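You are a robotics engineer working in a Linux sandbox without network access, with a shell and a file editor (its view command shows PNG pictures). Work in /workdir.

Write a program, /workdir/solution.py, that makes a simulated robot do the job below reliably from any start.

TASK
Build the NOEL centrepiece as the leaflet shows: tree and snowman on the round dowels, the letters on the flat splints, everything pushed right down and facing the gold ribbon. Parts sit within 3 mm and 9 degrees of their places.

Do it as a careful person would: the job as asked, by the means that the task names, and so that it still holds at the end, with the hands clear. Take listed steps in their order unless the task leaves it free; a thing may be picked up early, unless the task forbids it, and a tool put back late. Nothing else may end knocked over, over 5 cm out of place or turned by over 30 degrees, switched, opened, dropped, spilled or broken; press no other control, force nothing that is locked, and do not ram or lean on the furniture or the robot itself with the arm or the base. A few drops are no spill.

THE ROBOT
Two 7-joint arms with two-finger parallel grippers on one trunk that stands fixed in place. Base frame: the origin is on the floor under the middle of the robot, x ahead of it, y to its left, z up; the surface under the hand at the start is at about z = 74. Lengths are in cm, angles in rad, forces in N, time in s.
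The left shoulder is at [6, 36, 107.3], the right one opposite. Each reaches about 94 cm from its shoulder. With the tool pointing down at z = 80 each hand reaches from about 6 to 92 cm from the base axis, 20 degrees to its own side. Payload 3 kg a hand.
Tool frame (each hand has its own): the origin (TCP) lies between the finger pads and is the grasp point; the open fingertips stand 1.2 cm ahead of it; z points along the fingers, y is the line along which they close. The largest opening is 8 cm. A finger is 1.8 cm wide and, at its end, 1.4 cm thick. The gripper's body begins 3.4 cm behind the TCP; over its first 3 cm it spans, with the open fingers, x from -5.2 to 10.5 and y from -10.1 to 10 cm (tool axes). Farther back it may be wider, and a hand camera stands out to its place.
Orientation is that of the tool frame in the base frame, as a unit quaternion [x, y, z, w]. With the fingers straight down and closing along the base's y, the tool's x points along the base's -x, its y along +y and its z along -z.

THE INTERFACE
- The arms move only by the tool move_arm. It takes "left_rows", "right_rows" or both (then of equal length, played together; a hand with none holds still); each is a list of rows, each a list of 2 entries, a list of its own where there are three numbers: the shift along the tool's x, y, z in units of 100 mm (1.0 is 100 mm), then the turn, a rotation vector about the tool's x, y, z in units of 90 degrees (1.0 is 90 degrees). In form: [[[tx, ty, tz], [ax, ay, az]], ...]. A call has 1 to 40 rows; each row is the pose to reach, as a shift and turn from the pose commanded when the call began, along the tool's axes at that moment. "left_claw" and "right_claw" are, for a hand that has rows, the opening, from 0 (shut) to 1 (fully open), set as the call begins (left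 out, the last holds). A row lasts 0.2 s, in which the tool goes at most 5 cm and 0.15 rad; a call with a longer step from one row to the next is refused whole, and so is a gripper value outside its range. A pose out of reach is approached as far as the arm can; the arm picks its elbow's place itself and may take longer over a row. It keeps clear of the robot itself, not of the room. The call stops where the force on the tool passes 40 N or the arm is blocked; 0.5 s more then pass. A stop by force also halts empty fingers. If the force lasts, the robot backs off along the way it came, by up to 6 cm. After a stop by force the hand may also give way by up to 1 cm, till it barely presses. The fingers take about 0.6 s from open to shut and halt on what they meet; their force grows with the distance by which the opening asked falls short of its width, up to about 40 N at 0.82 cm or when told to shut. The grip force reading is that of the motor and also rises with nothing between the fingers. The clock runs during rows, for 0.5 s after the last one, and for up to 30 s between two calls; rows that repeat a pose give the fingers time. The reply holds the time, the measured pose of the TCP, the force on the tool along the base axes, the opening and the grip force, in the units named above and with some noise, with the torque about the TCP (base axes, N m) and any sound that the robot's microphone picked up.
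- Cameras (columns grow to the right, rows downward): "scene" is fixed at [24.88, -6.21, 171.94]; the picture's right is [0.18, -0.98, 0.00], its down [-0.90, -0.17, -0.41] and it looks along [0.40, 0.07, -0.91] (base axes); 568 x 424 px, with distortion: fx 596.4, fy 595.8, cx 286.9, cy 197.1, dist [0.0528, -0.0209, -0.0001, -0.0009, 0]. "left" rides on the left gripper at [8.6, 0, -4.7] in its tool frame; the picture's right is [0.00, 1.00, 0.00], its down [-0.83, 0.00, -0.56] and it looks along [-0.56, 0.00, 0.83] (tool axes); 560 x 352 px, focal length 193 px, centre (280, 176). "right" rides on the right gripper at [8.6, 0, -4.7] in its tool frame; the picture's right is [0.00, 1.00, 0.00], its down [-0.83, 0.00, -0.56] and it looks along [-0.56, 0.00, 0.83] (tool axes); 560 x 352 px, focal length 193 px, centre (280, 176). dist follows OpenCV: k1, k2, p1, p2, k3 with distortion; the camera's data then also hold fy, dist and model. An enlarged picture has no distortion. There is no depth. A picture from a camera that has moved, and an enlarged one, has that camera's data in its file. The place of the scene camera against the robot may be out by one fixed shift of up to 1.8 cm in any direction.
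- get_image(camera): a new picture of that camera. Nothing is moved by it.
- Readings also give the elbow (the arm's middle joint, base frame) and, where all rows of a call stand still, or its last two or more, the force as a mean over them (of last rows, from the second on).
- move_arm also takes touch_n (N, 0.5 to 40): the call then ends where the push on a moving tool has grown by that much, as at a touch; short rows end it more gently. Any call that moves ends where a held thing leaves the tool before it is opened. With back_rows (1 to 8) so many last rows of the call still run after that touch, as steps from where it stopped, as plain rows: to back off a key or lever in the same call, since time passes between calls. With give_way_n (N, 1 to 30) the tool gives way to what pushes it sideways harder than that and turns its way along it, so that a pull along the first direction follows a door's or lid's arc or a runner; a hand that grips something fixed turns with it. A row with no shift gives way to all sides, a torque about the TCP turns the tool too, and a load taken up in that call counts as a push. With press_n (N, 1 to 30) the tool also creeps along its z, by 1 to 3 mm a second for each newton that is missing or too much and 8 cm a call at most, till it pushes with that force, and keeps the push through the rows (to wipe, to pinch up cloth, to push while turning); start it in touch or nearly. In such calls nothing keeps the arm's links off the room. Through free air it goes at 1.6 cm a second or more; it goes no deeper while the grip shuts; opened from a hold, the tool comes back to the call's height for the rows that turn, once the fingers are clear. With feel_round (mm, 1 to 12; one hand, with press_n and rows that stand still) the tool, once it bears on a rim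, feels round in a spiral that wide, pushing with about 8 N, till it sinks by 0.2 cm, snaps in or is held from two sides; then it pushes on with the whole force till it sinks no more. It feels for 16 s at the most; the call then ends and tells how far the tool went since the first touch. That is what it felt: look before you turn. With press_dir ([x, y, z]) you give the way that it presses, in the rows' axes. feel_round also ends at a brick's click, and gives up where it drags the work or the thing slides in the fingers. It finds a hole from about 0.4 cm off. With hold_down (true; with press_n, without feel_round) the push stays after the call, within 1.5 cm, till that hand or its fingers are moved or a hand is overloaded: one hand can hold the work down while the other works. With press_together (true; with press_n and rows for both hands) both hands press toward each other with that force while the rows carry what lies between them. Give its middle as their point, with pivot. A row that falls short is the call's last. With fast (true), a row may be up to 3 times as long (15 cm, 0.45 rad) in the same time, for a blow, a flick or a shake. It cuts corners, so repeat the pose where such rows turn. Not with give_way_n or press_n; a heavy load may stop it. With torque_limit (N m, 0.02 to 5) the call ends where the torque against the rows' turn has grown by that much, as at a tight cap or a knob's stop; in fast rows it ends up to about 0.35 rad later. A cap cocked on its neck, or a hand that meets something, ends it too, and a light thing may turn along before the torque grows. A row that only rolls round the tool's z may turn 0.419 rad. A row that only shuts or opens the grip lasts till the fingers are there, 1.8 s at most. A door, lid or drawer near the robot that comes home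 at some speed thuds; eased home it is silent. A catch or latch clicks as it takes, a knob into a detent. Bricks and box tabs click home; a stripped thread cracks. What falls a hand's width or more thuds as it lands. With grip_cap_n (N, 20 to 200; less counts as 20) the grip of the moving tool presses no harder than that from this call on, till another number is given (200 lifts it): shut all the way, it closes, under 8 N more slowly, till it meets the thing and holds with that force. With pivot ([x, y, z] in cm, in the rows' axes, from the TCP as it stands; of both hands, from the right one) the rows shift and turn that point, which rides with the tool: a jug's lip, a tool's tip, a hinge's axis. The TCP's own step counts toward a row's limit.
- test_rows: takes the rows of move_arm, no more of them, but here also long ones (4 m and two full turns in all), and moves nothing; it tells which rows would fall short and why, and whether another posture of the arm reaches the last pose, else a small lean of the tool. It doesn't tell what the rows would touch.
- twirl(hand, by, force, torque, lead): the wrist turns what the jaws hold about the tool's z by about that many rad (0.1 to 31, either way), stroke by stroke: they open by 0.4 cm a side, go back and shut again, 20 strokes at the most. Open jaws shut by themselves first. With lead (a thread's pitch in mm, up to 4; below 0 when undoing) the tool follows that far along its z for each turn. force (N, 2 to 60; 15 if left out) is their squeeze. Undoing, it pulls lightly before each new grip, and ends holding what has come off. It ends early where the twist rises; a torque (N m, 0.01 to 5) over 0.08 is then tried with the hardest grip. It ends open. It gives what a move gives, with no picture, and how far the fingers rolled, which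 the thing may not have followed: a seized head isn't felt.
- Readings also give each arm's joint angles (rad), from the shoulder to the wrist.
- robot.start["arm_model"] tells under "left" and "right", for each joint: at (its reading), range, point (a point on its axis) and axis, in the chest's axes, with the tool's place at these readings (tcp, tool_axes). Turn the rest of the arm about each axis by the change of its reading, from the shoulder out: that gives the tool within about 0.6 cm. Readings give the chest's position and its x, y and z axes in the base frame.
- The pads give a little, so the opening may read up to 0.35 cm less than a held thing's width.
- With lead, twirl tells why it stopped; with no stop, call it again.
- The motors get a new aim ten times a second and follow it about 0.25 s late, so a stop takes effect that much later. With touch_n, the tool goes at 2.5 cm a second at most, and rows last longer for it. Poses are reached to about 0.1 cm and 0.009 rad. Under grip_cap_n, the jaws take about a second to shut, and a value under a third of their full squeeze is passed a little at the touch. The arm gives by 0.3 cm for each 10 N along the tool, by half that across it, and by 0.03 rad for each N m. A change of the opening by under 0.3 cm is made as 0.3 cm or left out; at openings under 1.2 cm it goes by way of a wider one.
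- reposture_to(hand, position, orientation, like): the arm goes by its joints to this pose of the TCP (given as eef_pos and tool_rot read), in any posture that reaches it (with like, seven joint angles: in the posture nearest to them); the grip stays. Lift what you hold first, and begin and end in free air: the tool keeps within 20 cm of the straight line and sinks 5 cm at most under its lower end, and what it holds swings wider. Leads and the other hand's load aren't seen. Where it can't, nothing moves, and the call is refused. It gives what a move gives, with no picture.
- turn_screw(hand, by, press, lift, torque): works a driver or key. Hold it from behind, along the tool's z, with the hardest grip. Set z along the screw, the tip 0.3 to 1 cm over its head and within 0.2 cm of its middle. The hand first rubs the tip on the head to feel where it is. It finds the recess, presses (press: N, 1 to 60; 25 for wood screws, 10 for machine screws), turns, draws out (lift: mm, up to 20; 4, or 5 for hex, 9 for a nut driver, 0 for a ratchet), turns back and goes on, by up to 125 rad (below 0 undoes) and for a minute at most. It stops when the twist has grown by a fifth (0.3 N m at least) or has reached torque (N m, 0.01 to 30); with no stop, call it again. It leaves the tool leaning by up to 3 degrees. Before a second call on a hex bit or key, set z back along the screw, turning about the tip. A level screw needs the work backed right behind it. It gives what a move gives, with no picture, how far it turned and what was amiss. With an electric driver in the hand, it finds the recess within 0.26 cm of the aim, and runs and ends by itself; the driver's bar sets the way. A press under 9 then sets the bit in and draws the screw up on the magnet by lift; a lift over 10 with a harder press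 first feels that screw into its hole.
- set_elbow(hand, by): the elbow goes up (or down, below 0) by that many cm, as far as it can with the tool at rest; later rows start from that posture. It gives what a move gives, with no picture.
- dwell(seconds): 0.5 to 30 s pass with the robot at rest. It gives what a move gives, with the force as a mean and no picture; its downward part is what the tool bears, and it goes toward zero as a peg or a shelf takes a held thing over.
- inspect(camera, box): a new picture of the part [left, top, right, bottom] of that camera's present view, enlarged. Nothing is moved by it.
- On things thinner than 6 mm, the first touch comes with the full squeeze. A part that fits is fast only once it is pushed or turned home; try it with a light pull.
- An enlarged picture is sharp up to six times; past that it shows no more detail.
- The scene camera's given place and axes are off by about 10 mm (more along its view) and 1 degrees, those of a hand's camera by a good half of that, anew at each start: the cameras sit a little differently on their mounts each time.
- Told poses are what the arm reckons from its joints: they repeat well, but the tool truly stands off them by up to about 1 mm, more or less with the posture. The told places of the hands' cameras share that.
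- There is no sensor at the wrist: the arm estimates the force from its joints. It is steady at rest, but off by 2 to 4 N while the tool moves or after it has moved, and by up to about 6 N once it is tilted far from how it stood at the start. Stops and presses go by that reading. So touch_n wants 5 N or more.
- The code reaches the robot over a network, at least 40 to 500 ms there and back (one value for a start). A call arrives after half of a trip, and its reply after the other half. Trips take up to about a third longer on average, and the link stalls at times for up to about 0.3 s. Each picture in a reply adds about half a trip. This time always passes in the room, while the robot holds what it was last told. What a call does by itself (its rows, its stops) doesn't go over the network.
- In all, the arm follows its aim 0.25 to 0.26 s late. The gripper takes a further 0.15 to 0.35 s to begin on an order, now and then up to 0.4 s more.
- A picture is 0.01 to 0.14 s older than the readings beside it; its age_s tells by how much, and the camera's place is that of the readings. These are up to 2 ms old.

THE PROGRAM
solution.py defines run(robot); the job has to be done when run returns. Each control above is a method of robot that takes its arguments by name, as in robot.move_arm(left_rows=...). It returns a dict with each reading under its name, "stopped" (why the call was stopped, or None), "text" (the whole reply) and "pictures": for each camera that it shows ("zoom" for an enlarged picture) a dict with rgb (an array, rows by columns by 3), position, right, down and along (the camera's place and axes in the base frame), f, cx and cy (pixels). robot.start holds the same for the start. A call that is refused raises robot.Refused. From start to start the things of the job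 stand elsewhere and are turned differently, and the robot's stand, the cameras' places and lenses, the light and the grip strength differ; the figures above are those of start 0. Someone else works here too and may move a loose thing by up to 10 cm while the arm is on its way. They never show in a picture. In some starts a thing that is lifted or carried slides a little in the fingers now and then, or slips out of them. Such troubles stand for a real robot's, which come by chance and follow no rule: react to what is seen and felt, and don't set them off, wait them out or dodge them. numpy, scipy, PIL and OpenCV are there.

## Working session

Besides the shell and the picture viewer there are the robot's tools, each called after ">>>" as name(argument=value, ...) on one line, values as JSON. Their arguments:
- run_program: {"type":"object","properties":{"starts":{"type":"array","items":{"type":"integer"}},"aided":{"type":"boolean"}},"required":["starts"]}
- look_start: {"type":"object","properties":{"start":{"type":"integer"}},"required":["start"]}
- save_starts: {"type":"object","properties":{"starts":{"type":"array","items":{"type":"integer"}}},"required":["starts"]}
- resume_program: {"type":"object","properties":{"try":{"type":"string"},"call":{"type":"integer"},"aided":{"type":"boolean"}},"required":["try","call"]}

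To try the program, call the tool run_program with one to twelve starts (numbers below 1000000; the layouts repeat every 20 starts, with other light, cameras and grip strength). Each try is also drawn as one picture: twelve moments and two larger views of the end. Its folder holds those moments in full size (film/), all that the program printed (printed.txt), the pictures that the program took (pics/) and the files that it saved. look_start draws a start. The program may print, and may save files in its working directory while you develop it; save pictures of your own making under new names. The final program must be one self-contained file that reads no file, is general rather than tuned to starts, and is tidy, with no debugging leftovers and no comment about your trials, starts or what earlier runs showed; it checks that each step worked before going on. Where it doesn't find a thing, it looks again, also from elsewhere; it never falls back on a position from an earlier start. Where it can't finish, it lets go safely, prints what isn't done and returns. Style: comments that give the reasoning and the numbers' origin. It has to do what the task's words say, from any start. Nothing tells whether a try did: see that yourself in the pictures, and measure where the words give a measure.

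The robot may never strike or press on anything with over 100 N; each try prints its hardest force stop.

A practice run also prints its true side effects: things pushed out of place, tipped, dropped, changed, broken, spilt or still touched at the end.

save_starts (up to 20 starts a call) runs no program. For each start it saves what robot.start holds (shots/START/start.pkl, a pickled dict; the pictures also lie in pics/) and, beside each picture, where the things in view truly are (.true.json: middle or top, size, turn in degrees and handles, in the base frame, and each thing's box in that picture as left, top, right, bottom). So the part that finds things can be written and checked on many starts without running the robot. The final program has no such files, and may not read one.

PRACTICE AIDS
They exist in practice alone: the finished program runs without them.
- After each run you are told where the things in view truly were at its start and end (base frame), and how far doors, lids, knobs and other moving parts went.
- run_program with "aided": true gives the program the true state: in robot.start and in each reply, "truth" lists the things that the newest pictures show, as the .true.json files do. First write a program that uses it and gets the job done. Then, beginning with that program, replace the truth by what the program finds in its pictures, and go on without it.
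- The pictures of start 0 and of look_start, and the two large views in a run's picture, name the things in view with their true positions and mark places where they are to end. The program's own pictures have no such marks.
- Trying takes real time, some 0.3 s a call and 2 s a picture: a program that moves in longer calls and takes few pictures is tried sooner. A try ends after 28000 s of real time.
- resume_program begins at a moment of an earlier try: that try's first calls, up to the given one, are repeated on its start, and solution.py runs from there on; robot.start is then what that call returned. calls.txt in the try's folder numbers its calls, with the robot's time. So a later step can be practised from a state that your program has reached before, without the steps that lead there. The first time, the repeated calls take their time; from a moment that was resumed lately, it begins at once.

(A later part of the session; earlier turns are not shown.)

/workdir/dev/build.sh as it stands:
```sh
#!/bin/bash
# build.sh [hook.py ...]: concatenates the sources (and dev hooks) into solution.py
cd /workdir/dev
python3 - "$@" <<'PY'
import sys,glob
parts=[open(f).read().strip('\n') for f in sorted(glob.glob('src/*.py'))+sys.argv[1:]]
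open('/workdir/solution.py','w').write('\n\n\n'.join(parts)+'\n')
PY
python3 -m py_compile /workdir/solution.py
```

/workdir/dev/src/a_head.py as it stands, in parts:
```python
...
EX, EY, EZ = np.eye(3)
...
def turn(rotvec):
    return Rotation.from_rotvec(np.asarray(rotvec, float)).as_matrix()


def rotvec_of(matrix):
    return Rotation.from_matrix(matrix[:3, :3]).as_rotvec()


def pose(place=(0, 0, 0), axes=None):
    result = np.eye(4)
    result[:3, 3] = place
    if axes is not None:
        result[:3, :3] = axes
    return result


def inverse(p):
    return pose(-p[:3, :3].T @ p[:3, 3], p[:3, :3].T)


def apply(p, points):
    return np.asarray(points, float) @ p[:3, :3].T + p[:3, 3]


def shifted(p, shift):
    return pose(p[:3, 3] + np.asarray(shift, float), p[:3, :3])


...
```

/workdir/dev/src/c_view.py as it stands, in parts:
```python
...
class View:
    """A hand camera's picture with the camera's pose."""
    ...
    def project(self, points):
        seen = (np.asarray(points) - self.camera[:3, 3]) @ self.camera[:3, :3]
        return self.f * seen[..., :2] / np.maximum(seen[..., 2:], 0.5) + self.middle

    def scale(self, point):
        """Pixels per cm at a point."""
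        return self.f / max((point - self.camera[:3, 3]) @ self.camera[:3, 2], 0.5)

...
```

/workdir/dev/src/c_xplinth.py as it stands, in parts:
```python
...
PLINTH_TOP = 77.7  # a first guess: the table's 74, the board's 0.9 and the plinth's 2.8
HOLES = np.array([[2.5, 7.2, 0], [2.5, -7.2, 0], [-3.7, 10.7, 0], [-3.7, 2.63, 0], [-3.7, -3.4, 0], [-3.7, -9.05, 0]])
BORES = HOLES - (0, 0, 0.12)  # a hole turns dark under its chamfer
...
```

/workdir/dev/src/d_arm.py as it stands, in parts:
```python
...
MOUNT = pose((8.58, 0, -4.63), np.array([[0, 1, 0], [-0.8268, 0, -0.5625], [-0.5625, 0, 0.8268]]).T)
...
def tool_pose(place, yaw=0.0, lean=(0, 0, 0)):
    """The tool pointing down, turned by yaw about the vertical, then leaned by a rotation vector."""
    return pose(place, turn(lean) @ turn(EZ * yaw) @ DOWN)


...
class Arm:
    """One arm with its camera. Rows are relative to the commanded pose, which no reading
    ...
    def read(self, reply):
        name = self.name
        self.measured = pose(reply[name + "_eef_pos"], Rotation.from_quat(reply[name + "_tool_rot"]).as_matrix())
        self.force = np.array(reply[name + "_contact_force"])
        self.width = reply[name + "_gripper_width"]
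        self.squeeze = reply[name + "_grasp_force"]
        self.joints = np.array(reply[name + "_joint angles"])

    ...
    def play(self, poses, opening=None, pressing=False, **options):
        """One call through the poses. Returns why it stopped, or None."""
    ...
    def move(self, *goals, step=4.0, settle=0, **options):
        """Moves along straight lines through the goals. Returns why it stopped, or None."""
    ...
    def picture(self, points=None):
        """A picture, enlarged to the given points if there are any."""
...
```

```bash
cd /workdir; cat dev/mont.py; ls runs; ls runs/012_start0; ls start0 start0/pics
```

```text
import sys
from PIL import Image, ImageDraw
def mont(files,out,cols=2,scale=1.0,rot=False,label=True):
    ims=[Image.open(f).convert('RGB') for f in files]
    W=max(i.width for i in ims); H=max(i.height for i in ims)
    W=int(W*scale);H=int(H*scale)
    rows=(len(ims)+cols-1)//cols
    m=Image.new('RGB',(W*cols,H*rows))
    for k,i in enumerate(ims):
        if rot: i=i.rotate(180)
        i=i.resize((int(i.width*scale),int(i.height*scale)),Image.LANCZOS)
        if label: ImageDraw.Draw(i).text((3,3),files[k].split('/')[-1][:-4],fill=(255,255,0))
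        m.paste(i,((k%cols)*W,(k//cols)*H))
    m.save(out)
if __name__=='__main__':
    a=sys.argv[1:]; cols=2; scale=1.0; rot=False; out='/tmp/m.png'
    while a[0].startswith('-'):
        o=a.pop(0)
        if o=='-c': cols=int(a.pop(0))
        if o=='-s': scale=float(a.pop(0))
        if o=='-r': rot=True
        if o=='-o': out=a.pop(0)
    mont(a,out,cols,scale,rot)
002_start1
003_start4
004_start4
005_start0
006_start0
007_start0
008_start0
009_start0
010_start0
011_start0
011_start7
012_start0
012_start10
012_start11
012_start15
012_start19
012_start2
012_start4
012_start7
calls.txt
film
film.png
pics
printed.txt
solution.py
survey.pkl
start0:
pics

start0/pics:
000_left.json
000_left.png
000_right.json
000_right.png
000_scene.json
000_scene.png
```

```bash
cd /workdir; ls runs/012_start0/pics | tr '\n' ' '; P=runs/012_start0/pics; python3 dev/mont.py -c 3 -s 1.0 -o /tmp/m.png $(ls $P/*.png | sed -n '12,19p;26,33p' | grep zoom)
```

```text
000_left.json 000_left.png 000_right.json 000_right.png 000_scene.json 000_scene.png 004_left.json 004_left.png 005_right.json 005_right.png 009_zoom.json 009_zoom.png 011_zoom.json 011_zoom.png 014_zoom.json 014_zoom.png 016_zoom.json 016_zoom.png 019_zoom.json 019_zoom.png 021_zoom.json 021_zoom.png 025_left.json 025_left.png 026_zoom.json 026_zoom.png 028_left.json 028_left.png 029_zoom.json 029_zoom.png 032_left.json 032_left.png 033_zoom.json 033_zoom.png 035_left.json 035_left.png 036_zoom.json 036_zoom.png 042_zoom.json 042_zoom.png 045_zoom.json 045_zoom.png 048_zoom.json 048_zoom.png 050_zoom.json 050_zoom.png 053_zoom.json 053_zoom.png 055_zoom.json 055_zoom.png 059_right.json 059_right.png 060_zoom.json 060_zoom.png 062_right.json 062_right.png 063_zoom.json 063_zoom.png 066_right.json 066_right.png 067_zoom.json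 067_zoom.png 069_right.json 069_right.png 070_zoom.json 070_zoom.png 
```

View /tmp/m.png

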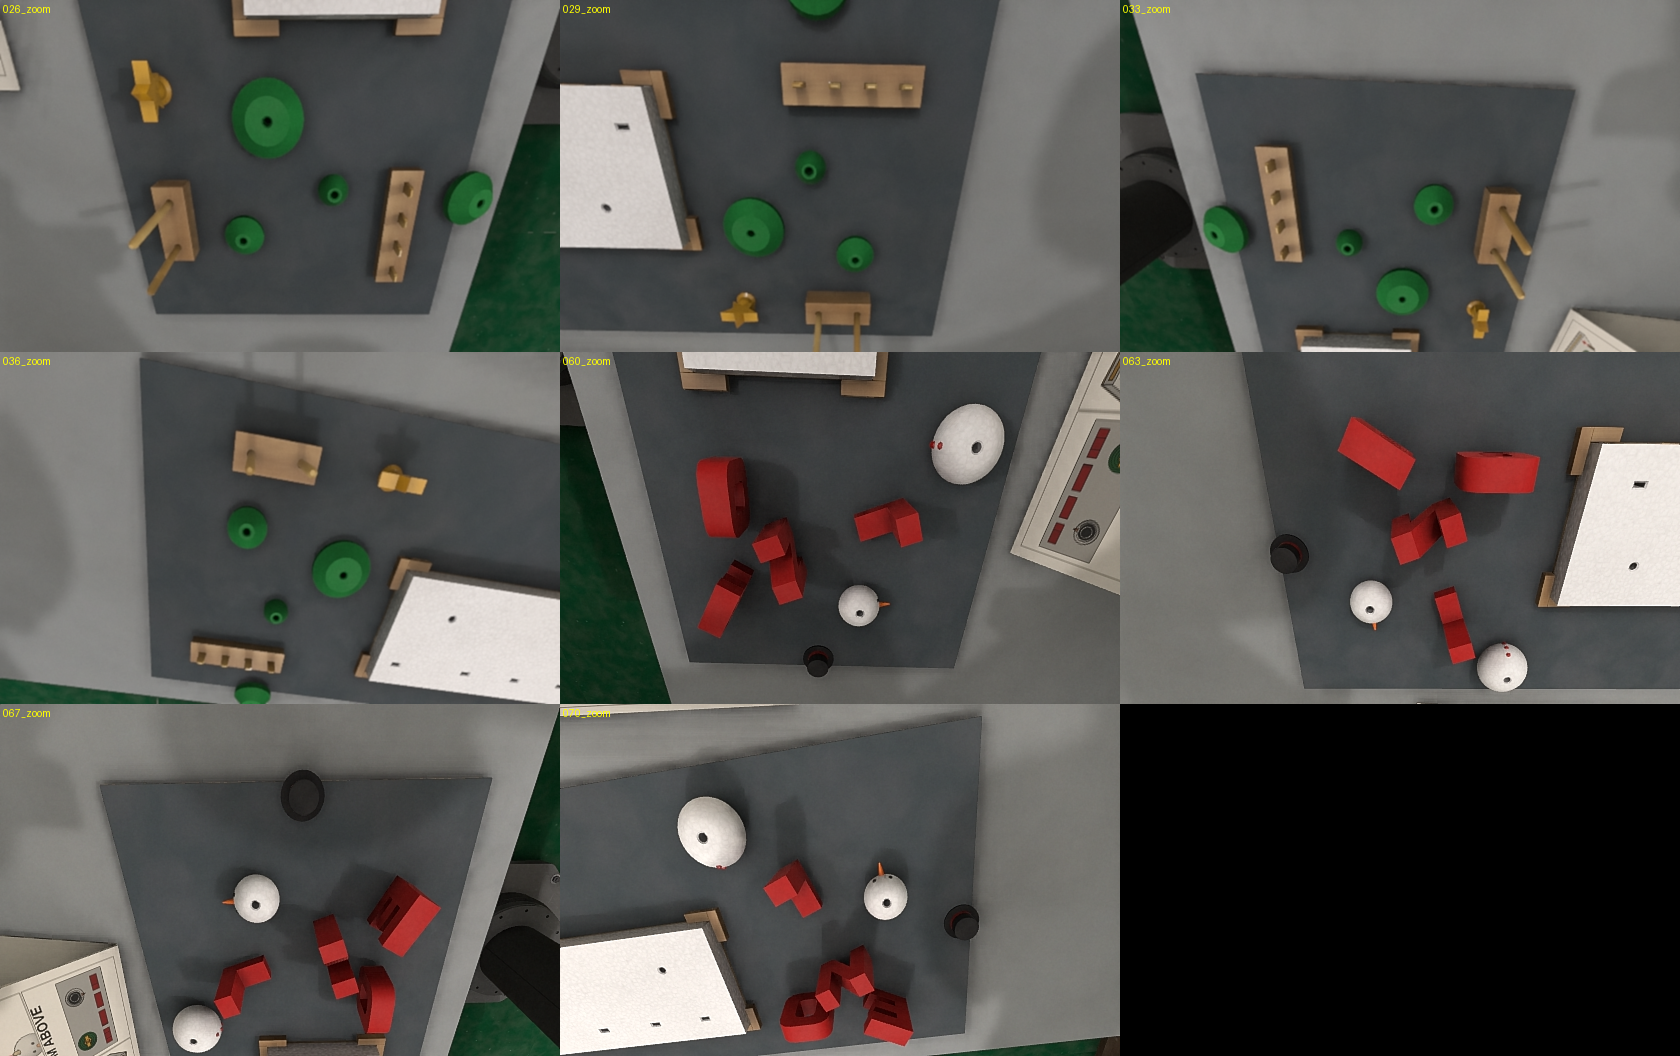

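```bash
cd /workdir; python3 - <<'E'
import pickle
D=pickle.load(open('runs/012_start0/survey.pkl','rb'))
seen={}
for t in D['truth']: seen[t['name']]=t
for t in seen.values(): print(t)
import numpy as np
np.set_printoptions(precision=3,suppress=True)
for s in (0,2,4,7,10,11,15,19):
    D=pickle.load(open(f'runs/012_start{s}/survey.pkl','rb'))
    for h in ('left','right'):
        T=np.array(D['told'][h]); print(s,h,T[:,:3,3].mean(0),T[:,:3,3].std(0), (np.array([T[:,2,1],T[:,0,2],T[:,1,0]]).mean(1)*1000).round(1))
E
```

```text
{'name': 'round bamboo dowel', 'centre': [74.3, 20.1, 80.4], 'size': [0.6, 0.6, 10.9], 'yaw': -90.0, 'tilt': 1, 'foot_top_z': [74.9, 85.8]}
{'name': 'flat bamboo splint', 'centre': [54.3, 19.0, 76.5], 'size': [0.8, 0.3, 3.2], 'yaw': -90.0, 'tilt': 0, 'foot_top_z': [74.9, 78.1]}
{'name': 'largest green tree tier', 'centre': [65.8, 14.0, 75.9], 'size': [5.4, 5.4, 2.0], 'yaw': -90.0, 'tilt': 0, 'foot_top_z': [74.9, 76.9]}
{'name': 'large green tree tier', 'centre': [48.1, 20.3, 75.7], 'size': [4.4, 4.4, 2.0], 'yaw': 165.0, 'tilt': 19, 'foot_top_z': [73.9, 77.5]}
{'name': 'small green tree tier', 'centre': [68.3, 23.6, 75.9], 'size': [3.5, 3.5, 2.0], 'yaw': 31.0, 'tilt': 0, 'foot_top_z': [74.9, 76.9]}
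{'name': 'smallest green tree tier', 'centre': [60.3, 19.5, 75.9], 'size': [2.5, 2.5, 2.0], 'yaw': -107.0, 'tilt': 0, 'foot_top_z': [74.9, 76.9]}
{'name': 'gold tree star', 'centre': [74.2, 12.0, 77.1], 'size': [3.6, 1.9, 4.5], 'yaw': -90.0, 'tilt': 0, 'foot_top_z': [74.9, 79.4]}
{'name': 'snowman body', 'centre': [74.2, -21.5, 77.1], 'size': [4.7, 4.7, 4.5], 'yaw': -90.0, 'tilt': 0, 'foot_top_z': [74.9, 79.4]}
{'name': 'snowman head', 'centre': [67.8, -34.7, 76.6], 'size': [3.7, 4.8, 3.5], 'yaw': 95.0, 'tilt': 0, 'foot_top_z': [74.9, 78.4]}
{'name': 'black snowman hat', 'centre': [63.3, -42.0, 75.9], 'size': [3.3, 3.3, 2.1], 'yaw': 147.0, 'tilt': 0, 'foot_top_z': [74.9, 77.0]}
{'name': 'red letter n', 'centre': [60.4, -30.0, 78.0], 'size': [5.1, 2.0, 6.2], 'yaw': 110.0, 'tilt': 0, 'foot_top_z': [74.9, 81.1]}
{'name': 'red letter o', 'centre': [56.3, -25.4, 78.0], 'size': [5.1, 2.0, 6.2], 'yaw': -90.0, 'tilt': 0, 'foot_top_z': [74.9, 81.1]}
0 left [-0.014 -0.     0.01 ] [0.03  0.015 0.017] [-1.2  0.1 -0.1]
0 right [ 0.057 -0.007 -0.057] [0.037 0.044 0.017] [-1.  -0.   0.4]
2 left [-0.018 -0.017  0.057] [0.032 0.018 0.019] [ 1.8 -0.4  0.4]
2 right [ 0.038 -0.077 -0.026] [0.062 0.046 0.022] [ 1.1 -0.1  0.9]
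4 left [-0.008  0.021  0.005] [0.03  0.021 0.008] [-0.8  0.3 -1.1]
4 right [-0.006 -0.047 -0.069] [0.037 0.021 0.016] [-0.3  0.7 -0.6]
7 left [0.034 0.006 0.065] [0.031 0.019 0.016] [0.2 0.6 0.9]
7 right [-0.061  0.04  -0.053] [0.042 0.054 0.025] [ 0.5 -0.   0.4]
10 left [ 0.015 -0.01   0.012] [0.035 0.011 0.011] [-0.7 -0.1  0.4]
10 right [-0.043  0.031 -0.052] [0.03  0.033 0.007] [-1.1  0.3  0.3]
11 left [-0.02  -0.019  0.043] [0.032 0.028 0.015] [ 0.2 -0.2  1.6]
11 right [ 0.089 -0.084  0.011] [0.055 0.032 0.008] [0.2 0.  1.7]
15 left [0.009 0.009 0.033] [0.032 0.026 0.031] [-1.2 -0.1  0.3]
15 right [-0.052  0.052 -0.05 ] [0.048 0.045 0.032] [-0.7 -0.3  0.1]
19 left [0.032 0.01  0.058] [0.024 0.026 0.014] [-0.5  0.4  0.7]
19 right [-0.058  0.05  -0.042] [0.045 0.045 0.026] [-0.3  0.7 -0.3]
```

```bash
cd /workdir; cat > dev/lib.py <<'E'
import sys,glob,pickle
G={}
for f in sorted(glob.glob('/workdir/dev/src/*.py')): exec(compile(open(f).read(),f,'exec'),globals())
np.set_printoptions(precision=3,suppress=True,linewidth=200)
class FakeArm:
    def __init__(s,mount,width=8,gains=None): s.mount=mount; s.width=width; s.gains=np.ones(3) if gains is None else gains
def mkview(d,mount,gains=None):
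    cam=d['tool']@MOUNT
    return View(dict(position=cam[:3,3],right=cam[:3,0],down=cam[:3,1],along=cam[:3,2],f=d['f'],cx=d['middle'][0],cy=d['middle'][1],rgb=d['rgb']),FakeArm(mount,d['opening'],gains))
STARTS=(0,2,4,7,10,11,15,19)
def load(s): return pickle.load(open(f'/workdir/runs/012_start{s}/survey.pkl','rb'))
E
cat > /tmp/ba.py <<'E'
import sys; sys.path.insert(0,'/workdir/dev')
from lib import *
sets=[]
for s in STARTS:
    D=load(s)
    for h in ('left','right'):
        c=D['cal'][h]; sets.append((s,h,[mkview(v,c['mount']) for v in c['views']],c['pix'],c['mount'],c['plinth']))
def res(x,sep=False):
    B=BORES+x[:18].reshape(6,3); k1=x[18]; out=[x[:18]/0.3]; per=[]
    for i,(s,h,views,pix,m,p) in enumerate(sets):
        y=x[20+13*i:33+13*i]
        mount=m@pose(y[:3],turn(y[3:6])); fr=pose(p[:3,3]+y[6:9],turn(y[9:12])@p[:3,:3])
        r=[]
        for v,px in zip(views,pix):
            v.camera=v.tool@mount
            q=(v.project(apply(fr,B))-v.middle)*(1+y[12]*FOC+x[19]*FOC)+v.middle
            r.append((q-px)/v.scale(fr[:3,3]))
        r=np.array(r); per.append(r)
        d=inverse(MOUNT)@mount
        out+= [np.nan_to_num(r).ravel()/0.02, d[:3,3]/(.5,.5,1),rotvec_of(d)/0.012,fr[:2,2]/0.003,[y[12]/0.02]]
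    return per if sep else np.concatenate(out)
for FOC in (0,1):
    x=least_squares(res,np.zeros(20+13*len(sets)),loss='soft_l1',x_scale='jac',max_nfev=12).x
    print(BORES+x[:18].reshape(6,3)); per=np.array(res(x,True))
    print('rms',np.sqrt(np.nanmean(per**2)),'foc',x[19],x[32::13])
    print('per view rms',np.sqrt(np.nanmean(per**2,(0,2,3))))
    print('per view mean shift rms',np.sqrt(np.nanmean(np.nanmean(per,2)**2,(0,2))))
E
time python3 /tmp/ba.py
```

```text
[[ 2.666  7.237 -0.608]
 [ 2.647 -7.147 -0.595]
 [-3.529 10.693 -0.613]
 [-3.542  2.606 -0.602]
 [-3.532 -3.401 -0.616]
 [-3.546 -9.042 -0.606]]
rms 0.019576869445716665 foc -417.4216561674539 [ 0. -0. -0. -0. -0. -0. -0. -0.  0.  0. -0.  0.  0.  0.  0.  0.]
per view rms [0.014 0.03  0.018 0.016 0.015 0.022]
per view mean shift rms [0.008 0.012 0.013 0.008 0.01  0.016]
[[ 2.664  7.236 -0.571]
 [ 2.644 -7.148 -0.559]
 [-3.532 10.693 -0.577]
 [-3.544  2.605 -0.565]
 [-3.534 -3.402 -0.58 ]
 [-3.548 -9.043 -0.569]]
rms 0.019337740704214186 foc -0.0005802948835231992 [ 0.004 -0.     0.002 -0.002 -0.003  0.004  0.002  0.001 -0.006 -0.003  0.     0.003  0.004 -0.003 -0.004 -0.   ]
per view rms [0.014 0.029 0.017 0.015 0.015 0.022]
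per view mean shift rms [0.008 0.011 0.012 0.007 0.009 0.016]
real	0m17.920s
user	0m20.373s
sys	0m0.107s
```

```bash
cd /workdir; python3 - <<'E'
import re
p='dev/src/c_xplinth.py'
s=open(p).read()
s=s.replace("HOLES = np.array([[2.5, 7.2, 0], [2.5, -7.2, 0], [-3.7, 10.7, 0], [-3.7, 2.63, 0], [-3.7, -3.4, 0], [-3.7, -9.05, 0]])",
"HOLES = np.array([[2.5, 7.19, 0], [2.5, -7.19, 0],\n                  [-3.69, 10.65, 0], [-3.69, 2.56, 0], [-3.69, -3.45, 0], [-3.69, -9.09, 0]])")
open(p,'w').write(s)
E
python3 - <<'E'
import json,glob
for s in range(20):
    T={}
    for f in glob.glob(f'/workdir/shots/{s}/pics/*.true.json'):
        d=json.load(open(f))
        d=d if isinstance(d,list) else d.get('things',d)
        for t in d: T[t['name']]=t
    print(s,' | '.join(f"{k.split()[-1][:4] if 'tier' not in k else k.split()[0][-4:]} {t['centre'][0]:.0f},{t['centre'][1]:.0f}"+(f" y{t['yaw']:.0f}" if 'letter' in k else '')+(f" T{t['tilt']}" if t.get('tilt',0)>3 else '') for k,t in T.items() if any(w in k for w in('letter','plinth'))))
E
```

```text
0 n 60,-30 y110 | o 56,-25 y-90
1 n 46,-26 y2 | o 36,-15 y-90
2 n 53,-44 y139 | o 43,-33 y-147 | e 36,-44 y-106 | l 54,-34 y-16 | plin 46,-10
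3 n 65,-24 y-90 | o 56,-15 y-90
4 n 49,-44 y164 | o 44,-29 y-63 | e 36,-46 y28 | l 51,-28 y93
5 n 45,-29 y-90 | o 36,-20 y-90
6 n 53,-41 y78 | o 44,-29 y34
7 n 47,-39 y26 | o 36,-25 y-90 | e 38,-41 y159 | l 46,-27 y88 | plin 41,-5
8 n 61,-30 y162 | o 46,-15 y-90
9 n 51,-35 y-178 | o 37,-31 y178
10 n 53,-24 y94 | o 46,-15 y-90
11 n 50,-29 y-90 | o 45,-21 y-26 | e 46,-29 y-98 | l 53,-22 y15
12 n 53,-23 y71 | o 43,-16 y149
13 n 48,-40 y-42 | o 44,-29 y24 | e 42,-41 y27 | l 57,-27 y116 | plin 51,-5
14 n 57,-36 y-6 | o 41,-24 y-177
15 n 50,-34 y-90 | o 44,-29 y-67 | e 41,-39 y-94 | l 50,-25 y-90 | plin 46,-5
16 n 55,-35 y95 | o 46,-25 y-90 | e 44,-37 y23 | l 51,-23 y36
17 n 47,-35 y30 | o 38,-22 y-13 | e 39,-30 y20 | l 48,-24 y-118 | plin 46,0
18 n 51,-34 y173 | o 44,-28 y-12
19 n 41,-31 y-134 | o 36,-23 y174
```

```bash
cd /workdir; cat > dev/exp_base.py <<'E'
import pickle
np.set_printoptions(precision=2,suppress=True,linewidth=200)
TR=[]
def setup(robot,start):
    arms=[]
    arms+=[Arm(robot,'left',arms),Arm(robot,'right',arms)]
    class Spy:
        def __getattr__(s,k):
            f=getattr(robot,k)
            def g(**kw):
                r=f(**kw)
                if r.get('truth'): TR[:]=r['truth']
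                return r
            return g
    D=pickle.load(open(f'/workdir/runs/012_start{start}/survey.pkl','rb'))
    for a in arms:
        a.robot=Spy(); a.mount=D['cal'][a.name]['mount']; a.plinth=D['cal'][a.name]['plinth']
    return arms,D
def tru(word):
    return [t for t in TR if word in t['name']]
def show(word):
    for t in tru(word): print('   ',t['name'][-12:],t['centre'],'yaw',t['yaw'],'tilt',t['tilt'],t['foot_top_z'])
def near(p,r=3):
    return np.array(p)+r*np.array([[1,1,1],[-1,-1,-1],[1,-1,1],[-1,1,-1],[1,1,-1],[-1,-1,1]])
def st(a,tag=''):
    print(tag,'z',a.measured[2,3].round(2),'lag',(a.measured[:3,3]-a.aim[:3,3]).round(2),'F',a.force,'w',a.width,'sq',a.squeeze,a.reply.get('heard') or '')
def hold(a,opening,n=4,**kw):
    return a.play([a.aim]*n,opening=opening,pressing=True,**kw)
def up(a,z):
    p=a.aim.copy(); p[2,3]=z; return a.move(p)
def down(a,dz,step=0.2,**kw):
    n=int(np.ceil(abs(dz)/step)); p=a.aim
    return a.play([shifted(p,(0,0,-dz*(i+1)/n)) for i in range(n)],pressing=True,**kw)
E
cat > dev/exp1.py <<'E'
def run(robot):
    (L,R),D=setup(robot,4)
    R.move(tool_pose((36,-44,108)))
    P=L.plinth
    sp=sorted({tuple(t['centre']) for t in D['truth'] if 'splint' in t['name']},key=lambda c:c[1])
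    print(sp,P[:3,3])
    for k in range(4):
        c=np.array(sp[k]); yaw=np.pi/2*-1
        L.move(tool_pose((c[0],c[1],88),yaw),opening=2.0)
        L.move(tool_pose((c[0],c[1],78.0),yaw),settle=1)
        L.picture(near(c,2))
        hold(L,0); st(L,'grip')
        up(L,88)
        L.picture(near(L.aim[:3,3]-(0,0,1.5),2))
        h=apply(P,HOLES[2+k])
        L.move(tool_pose((h[0],h[1],88),yaw),tool_pose((h[0],h[1],81.2),yaw),settle=1)
        L.picture(near(h+(0,0,1),2))
        for i in range(8 if k==0 else 4):
            why=down(L,0.3 if k==0 else 0.6); st(L,why)
            if L.force[2]>14: break
        hold(L,2.0); up(L,84); L.picture(near(h,3)); show('splint'); up(L,88)
    L.move(tool_pose((36,44,108)))
E
dev/build.sh exp_base.py exp1.py
```

```text
(no output)
```

>>> run_program(starts=[4], aided=true)

```text
start 4: the program ran to its end; ended at 91 s after 70 calls; force stops 0; side effects: none; picture: runs/013_start4/film.png
truly, at the start (base frame, cm): round bamboo dowel middle [59.1, 18.9, 80.4], turned -90.0 degrees; round bamboo dowel middle [59.1, 15.0, 80.4], turned -90.0 degrees; flat bamboo splint middle [39.3, 21.8, 76.5], turned -90.0 degrees; flat bamboo splint middle [39.3, 19.2, 76.5], turned -90.0 degrees; largest green tree tier middle [50.8, 9.0, 75.9], turned -90.0 degrees; large green tree tier middle [34.9, 27.8, 75.9], turned 79.0 degrees; small green tree tier middle [33.3, -0.6, 75.7], turned -169.0 degrees; smallest green tree tier middle [42.8, 8.8, 75.9], turned -90.0 degrees; gold tree star middle [62.3, 13.7, 77.1], turned 97.0 degrees; snowman body middle [68.3, -35.5, 76.2], turned -165.0 degrees; snowman head middle [54.7, -34.7, 76.6], turned -124.0 degrees; black snowman hat middle [60.2, -46.2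, 75.9], turned 101.0 degrees; red letter n middle [49.2, -43.6, 78.0], turned 164.0 degrees; red letter o middle [43.5, -29.1, 78.0], turned -63.0 degrees; red letter e middle [35.9, -46.1, 78.0], turned 28.0 degrees; red letter l middle [50.8, -27.9, 78.0], turned 93.0 degrees
truly, at the end (base frame, cm): round bamboo dowel middle [59.0, 18.9, 80.4], turned -90.0 degrees; round bamboo dowel middle [59.2, 15.0, 80.3], turned -90.0 degrees; flat bamboo splint middle [42.3, -19.1, 77.2], turned -90.0 degrees; flat bamboo splint middle [42.2, -13.4, 77.2], turned -90.0 degrees; flat bamboo splint middle [42.2, 0.7, 77.2], turned -90.0 degrees; largest green tree tier middle [50.8, 9.0, 75.9], turned -90.0 degrees; large green tree tier middle [34.9, 27.8, 75.9], turned 79.0 degrees; small green tree tier middle [33.3, -0.6, 75.8], turned -169.0 degrees; smallest green tree tier middle [42.8, 8.8, 75.9], turned -90.0 degrees; gold tree star middle [62.3, 13.7, 77.1], turned 97.0 degrees; snowman body middle [68.3, -35.5, 76.2], turned -165.0 degrees; snowman head middle [54.7, -34.7, 76.6], turned -124.0 degrees; black snowman hat middle [60.2, -46.2, 75.9], turned 101.0 degrees; red letter n middle [49.2, -43.6, 78.0], turned 164.0 degrees; red letter o middle [43.5, -29.1, 78.0], turned -63.0 degrees; red letter e middle [35.9, -46.1, 78.0], turned 28.0 degrees
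[(39.3, 14.0, 76.5), (39.3, 16.6, 76.5), (39.3, 19.2, 76.5), (39.3, 21.8, 76.5)] [45.9  -9.98 77.61]
grip z 77.96 lag [-0.02 -0.01 -0.03] F [0.1 0.9 0.3] w 0.22 sq 23.1 
None z 80.89 lag [-0.02  0.04 -0.02] F [0.5 0.6 0.5] w 0.22 sq 23.2 
None z 80.62 lag [-0.02  0.    0.01] F [0. 0. 0.] w 0.22 sq 23.1 
None z 80.29 lag [-0.03  0.   -0.02] F [0.9 0.  0.5] w 0.22 sq 22.6 
None z 80.05 lag [-0.02  0.02  0.04] F [ 0.7 -0.6  1.1] w 0.22 sq 23.0 
None z 79.73 lag [-0.03  0.    0.02] F [ 0.6 -0.5  0.4] w 0.22 sq 23.0 
None z 79.37 lag [-0.02  0.02 -0.04] F [ 0.2  0.5 -0.2] w 0.22 sq 22.8 
None z 79.15 lag [0.   0.03 0.04] F [-0.1  0.8 -0.1] w 0.22 sq 23.2 
None z 78.84 lag [-0.04  0.02  0.03] F [ 0.7 -0.2  0.3] w 0.22 sq 22.9 
    amboo splint [39.3, 21.8, 76.5] yaw -90.0 tilt 0 [74.9, 78.1]
    amboo splint [39.3, 19.2, 76.5] yaw -90.0 tilt 0 [74.9, 78.1]
    amboo splint [42.2, 0.7, 77.2] yaw -90.0 tilt 0 [75.6, 78.8]
grip z 78.0 lag [-0.03  0.03  0.  ] F [1.7 0.1 0.8] w 0.22 sq 23.2 
None z 80.6 lag [-0.   -0.02 -0.  ] F [0.6 0.2 1.1] w 0.22 sq 22.8 
None z 79.98 lag [-0.    0.01 -0.02] F [ 1.6 -0.5  0.3] w 0.22 sq 22.9 
None z 79.41 lag [ 0.03 -0.01  0.01] F [ 0.7 -0.1 -0.1] w 0.22 sq 22.9 
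None z 78.81 lag [-0.02  0.    0.01] F [-1.6  2.   4. ] w 0.22 sq 22.7 
    amboo splint [39.3, 21.8, 76.5] yaw -90.0 tilt 0 [74.9, 78.1]
    amboo splint [39.3, 19.2, 76.5] yaw -90.0 tilt 0 [74.9, 78.1]
    amboo splint [42.2, -7.4, 77.2] yaw -90.0 tilt 0 [75.6, 78.8]
grip z 77.98 lag [-0.02  0.   -0.01] F [ 1.  -1.   0.2] w 0.22 sq 22.8 
None z 80.59 lag [ 0.04 -0.06  0.  ] F [0.9 0.4 0.6] w 0.22 sq 22.9 
None z 79.95 lag [-0.06  0.01 -0.04] F [0.5 0.5 2.2] w 0.22 sq 22.8 
None z 79.35 lag [ 0.02  0.01 -0.04] F [-1.1  0.5  1. ] w 0.22 sq 23.2 
None z 78.87 lag [-0.03  0.    0.08] F [-0.6  2.2  5. ] w 0.22 sq 23.0 
    amboo splint [39.3, 21.8, 76.5] yaw -90.0 tilt 0 [74.9, 78.1]
    amboo splint [42.2, -13.4, 77.2] yaw -90.0 tilt 0 [75.6, 78.8]
grip z 78.09 lag [-0.05  0.01  0.07] F [ 1.3 -1.1 -0.1] w 0.22 sq 22.5 
None z 80.57 lag [ 0.05  0.03 -0.03] F [ 2.5  1.6 -0.3] w 0.22 sq 22.5 
None z 79.97 lag [ 0.06  0.01 -0.03] F [2.2 0.4 0. ] w 0.22 sq 23.1 
None z 79.31 lag [ 0.03  0.05 -0.09] F [0.5 0.7 0.5] w 0.22 sq 22.7 
None z 78.89 lag [0.04 0.03 0.09] F [0.5 0.3 3.1] w 0.22 sq 22.8 
    amboo splint [42.3, -19.1, 77.2] yaw -90.0 tilt 0 [75.6, 78.8]
    amboo splint [42.2, -13.4, 77.2] yaw -90.0 tilt 0 [75.6, 78.8]
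```

```bash
cd /workdir; P=runs/013_start4/pics; ls $P/*zoom.png | tr '\n' ' '; tail -3 runs/013_start4/calls.txt; python3 dev/mont.py -r -c 4 -s 0.8 -o /tmp/m.png $(ls $P/*zoom.png | sed -n '1,4p;13,16p')
```

```text
runs/013_start4/pics/005_zoom.png runs/013_start4/pics/008_zoom.png runs/013_start4/pics/011_zoom.png runs/013_start4/pics/024_zoom.png runs/013_start4/pics/029_zoom.png runs/013_start4/pics/032_zoom.png runs/013_start4/pics/035_zoom.png runs/013_start4/pics/043_zoom.png runs/013_start4/pics/048_zoom.png runs/013_start4/pics/052_zoom.png runs/013_start4/pics/054_zoom.png runs/013_start4/pics/063_zoom.png runs/013_start4/pics/068_zoom.png runs/013_start4/pics/071_zoom.png runs/013_start4/pics/074_zoom.png runs/013_start4/pics/082_zoom.png 68 85.7 s inspect
69 86.9 s move_arm
70 91.1 s move_arm
```

View /tmp/m.png

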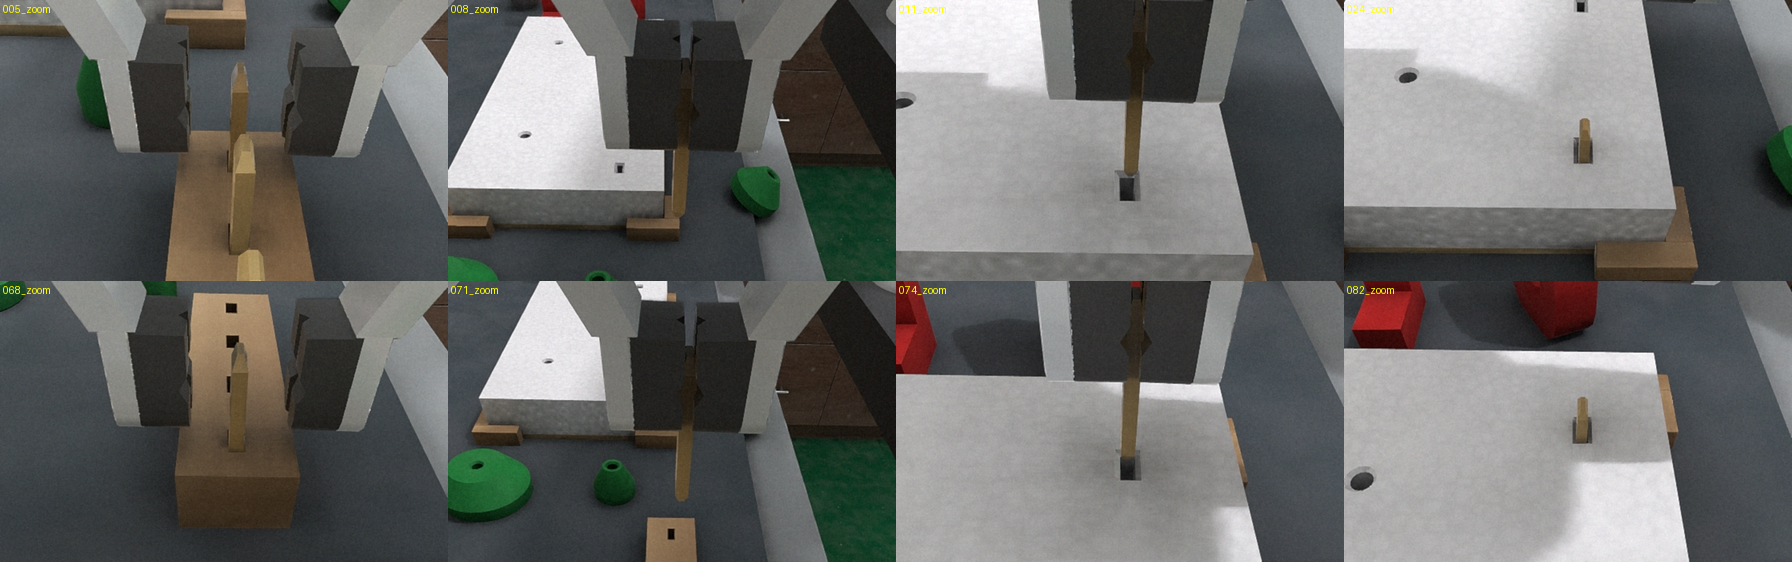

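```bash
cd /workdir; cat > dev/exp2.py <<'E'
def run(robot):
    (L,R),D=setup(robot,4)
    P=R.plinth
    T={t['name']:t for t in D['truth']}
    print([k for k in T if 'letter' in k])
    T['red letter e']=dict(centre=[35.9,-46.1,78],yaw=28); T['red letter l']=dict(centre=[50.8,-27.9,78],yaw=93)
    for k,n,gx,sx,dy,o in ((3,'l',-1.42,0,np.pi,2.0),(2,'e',0,0,np.pi/2,4.5),(1,'o',0,0,np.pi,2.0),(0,'n',-1.79,-1.79,np.pi,2.0)):
        t=T['red letter '+n]; F=pose((t['centre'][0],t['centre'][1],74.9),turn(EZ*np.radians(t['yaw'])))
        G=tool_pose((gx,0,5.0),dy)
        R.move(shifted(F@G,(0,0,10)),opening=o+2)
        R.move(F@G,settle=1)
        if n in 'le':
            for d in (0,0.3,0.6,0.9,1.2):
                hold(R,o-d,5); print(d,R.width,R.squeeze)
            hold(R,o+1,5)
        hold(R,o-0.6,6); st(R,n+' grip')
        up(R,89); R.picture(near(R.aim[:3,3]-(0,0,2),3))
        goal=P@pose(HOLES[2+k]+(0,sx,0),turn(-EZ*np.pi/2))
        R.move(shifted(goal@G,(0,0,6.5)),shifted(goal@G,(0,0,1.5)),settle=1)
        R.picture(near(goal[:3,3]+(0,0,2),3))
        for i in range(7):
            why=down(R,0.3); st(R,why)
            if R.force[2]>14: break
        R.picture(near(goal[:3,3]+(0,0,2),3))
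        hold(R,o+1.0); up(R,89); R.picture(near(goal[:3,3]+(0,0,2),4)); show('letter '+n)
E
dev/build.sh exp_base.py exp2.py
```

```text
(no output)
```

>>> resume_program(try="013_start4", call=70, aided=true)

```text
start 4: the program ran to its end; ended at 208 s after 85 calls; force stops 1, the hardest at 40 N; side effects: none; picture: runs/014_start4/film.png
truly, at the start (base frame, cm): round bamboo dowel middle [59.1, 18.9, 80.4], turned -90.0 degrees; round bamboo dowel middle [59.1, 15.0, 80.4], turned -90.0 degrees; flat bamboo splint middle [39.3, 21.8, 76.5], turned -90.0 degrees; flat bamboo splint middle [39.3, 19.2, 76.5], turned -90.0 degrees; largest green tree tier middle [50.8, 9.0, 75.9], turned -90.0 degrees; large green tree tier middle [34.9, 27.8, 75.9], turned 79.0 degrees; small green tree tier middle [33.3, -0.6, 75.7], turned -169.0 degrees; smallest green tree tier middle [42.8, 8.8, 75.9], turned -90.0 degrees; gold tree star middle [62.3, 13.7, 77.1], turned 97.0 degrees; snowman body middle [68.3, -35.5, 76.2], turned -165.0 degrees; snowman head middle [54.7, -34.7, 76.6], turned -124.0 degrees; black snowman hat middle [60.2, -46.2, 75.9], turned 101.0 degrees; red letter n middle [49.2, -43.6, 78.0], turned 164.0 degrees; red letter o middle [43.5, -29.1, 78.0], turned -63.0 degrees; red letter e middle [35.9, -46.1, 78.0], turned 28.0 degrees; red letter l middle [50.8, -27.9, 78.0], turned 93.0 degrees
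truly, at the end (base frame, cm): round bamboo dowel middle [59.0, 18.9, 80.4], turned -90.0 degrees; round bamboo dowel middle [59.2, 15.0, 80.3], turned -90.0 degrees; flat bamboo splint middle [42.2, -19.0, 77.2], turned -90.0 degrees; flat bamboo splint middle [42.2, -13.4, 77.2], turned -90.0 degrees; flat bamboo splint middle [42.2, -7.4, 77.2], turned -90.0 degrees; largest green tree tier middle [50.8, 9.0, 75.9], turned -90.0 degrees; large green tree tier middle [34.9, 27.8, 75.9], turned 79.0 degrees; small green tree tier middle [33.3, -0.6, 75.8], turned -169.0 degrees; smallest green tree tier middle [42.8, 8.8, 75.9], turned -90.0 degrees; gold tree star middle [62.3, 13.7, 77.1], turned 97.0 degrees; snowman body middle [68.3, -35.5, 76.2], turned -165.0 degrees; snowman head middle [54.7, -34.7, 76.6], turned -124.0 degrees; black snowman hat middle [60.2, -46.2, 75.9], turned 101.0 degrees; red letter n middle [42.2, -1.1, 80.8], turned -90.0 degrees; red letter o middle [46.3, -12.0, 78.7], turned -168.0 degrees; red letter e middle [36.5, -5.9, 75.9], turned 90.0 degrees
] F [ 1.5 -1.6  1. ] w 1.26 sq 5.6 
None z 83.7 lag [0.02 0.02 0.11] F [ 0.9 -1.2  2.6] w 1.26 sq 5.3 
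None z 83.47 lag [0.01 0.01 0.18] F [ 1.7 -1.2  6.8] w 1.26 sq 5.8 
None z 83.19 lag [0.02 0.09 0.2 ] F [ 0.  -1.4  8. ] w 1.26 sq 6.4 
None z 82.86 lag [0.   0.07 0.17] F [ 0.7 -0.9  4.5] w 1.26 sq 5.9 
None z 82.55 lag [0.01 0.08 0.16] F [ 0.7 -1.5  7.1] w 1.26 sq 6.0 
None z 82.27 lag [0.   0.04 0.18] F [ 0.5 -1.1  4.9] w 1.26 sq 5.5 
    red letter l [42.2, -18.1, 81.3] yaw -89.0 tilt 19 [77.7, 85.0]
0 4.5 0.8
0.3 4.25 0.4
0.6 3.2 6.5
0.9 3.6 0.0
1.2 3.17 20.3
e grip z 80.08 lag [0.01 0.01 0.01] F [ 0.1  1.  -1. ] w 3.89 sq 3.1 
None z 83.97 lag [-0.01  0.02  0.08] F [-0.4  0.6  1.7] w 3.82 sq 0.7 
None z 83.65 lag [-0.01  0.01  0.06] F [-0.2 -0.3  2.1] w 3.82 sq 1.7 
None z 83.42 lag [ 0.   -0.03  0.13] F [ 0.2 -0.1  3.1] w 3.82 sq 1.1 
None z 83.06 lag [-0.03 -0.04  0.07] F [0.6 1.1 5.6] w 3.85 sq 2.3 
None z 82.91 lag [0.   0.02 0.22] F [0.2 1.2 2. ] w 3.89 sq 3.2 
None z 82.61 lag [0.02 0.08 0.22] F [1.3 0.6 7.2] w 3.89 sq 3.0 
None z 82.35 lag [0.06 0.02 0.26] F [ 0.4 -0.9 14.5] w 3.89 sq 3.9 
    red letter e [42.0, -9.8, 81.3] yaw 89.0 tilt 122 [77.7, 84.8]
o grip z 79.94 lag [0. 0. 0.] F [1.2 1.6 1.1] w 1.33 sq 5.1 
stopped in row 2 (right hand): the held thing left the tool; the commanded pose is now the measured one z 85.63 lag [0. 0. 0.] F [ 0.5 -0.2 -0.1] w 1.4 sq 1.4 thud
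None z 85.35 lag [ 0.03 -0.03  0.02] F [ 0.7 -1.   0.7] w 1.48 sq 3.1 
None z 85.04 lag [ 0.03 -0.02  0.01] F [ 0.5 -0.4  0.4] w 1.48 sq 2.3 
None z 84.72 lag [ 0.04 -0.04 -0.01] F [ 0.5 -0.6  1.1] w 1.48 sq 3.1 
None z 84.46 lag [ 0.03 -0.04  0.03] F [ 0.7 -1.1  2.1] w 1.48 sq 3.0 
None z 84.17 lag [ 0.03 -0.03  0.04] F [0.3 0.3 2.3] w 1.48 sq 2.6 
None z 83.81 lag [ 0.02 -0.02 -0.02] F [ 0.7 -0.3  1.4] w 1.48 sq 3.5 
    red letter o [46.3, -12.0, 78.7] yaw -168.0 tilt 90 [77.7, 79.7]
n grip z 79.94 lag [0. 0. 0.] F [ 0.9 -0.2  0.1] w 1.08 sq 13.7 
None z 83.88 lag [ 0.02  0.01 -0.01] F [0.4 1.  0.7] w 1.51 sq 3.2 
None z 83.71 lag [0.04 0.02 0.12] F [-0.2  1.2  1.1] w 1.51 sq 3.1 
None z 83.43 lag [0.03 0.02 0.14] F [0.4 1.6 1.9] w 1.55 sq 4.5 
None z 83.05 lag [0.02 0.03 0.06] F [1.  0.9 1.3] w 1.55 sq 4.1 
None z 82.74 lag [ 0.04 -0.    0.05] F [0.6 1.  1.4] w 1.55 sq 4.1 
None z 82.43 lag [0.03 0.02 0.04] F [0.2 1.  1.4] w 1.55 sq 4.3 
None z 82.18 lag [0.06 0.02 0.09] F [0.5 1.5 0.9] w 1.51 sq 2.8 
    red letter n [42.2, -1.1, 80.8] yaw -90.0 tilt 0 [77.7, 83.9]
```

```bash
cd /workdir; head -9 runs/014_start4/printed.txt; P=runs/014_start4/pics; python3 dev/mont.py -r -c 4 -s 0.8 -o /tmp/m.png $(ls $P/*zoom.png | tail -16)
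```

```text
['red letter n', 'red letter o', 'red letter e', 'red letter l']
0 2.02 0.1
0.3 1.73 1.0
0.6 1.37 4.7
0.9 1.22 7.9
1.2 1.08 11.1
l grip z 80.03 lag [0. 0. 0.] F [ 0.3  0.8 -0.8] w 1.3 sq 6.3 
None z 83.87 lag [ 0.01 -0.   -0.02] F [ 1.5 -1.6  1. ] w 1.26 sq 5.6 
None z 83.7 lag [0.02 0.02 0.11] F [ 0.9 -1.2  2.6] w 1.26 sq 5.3 
```

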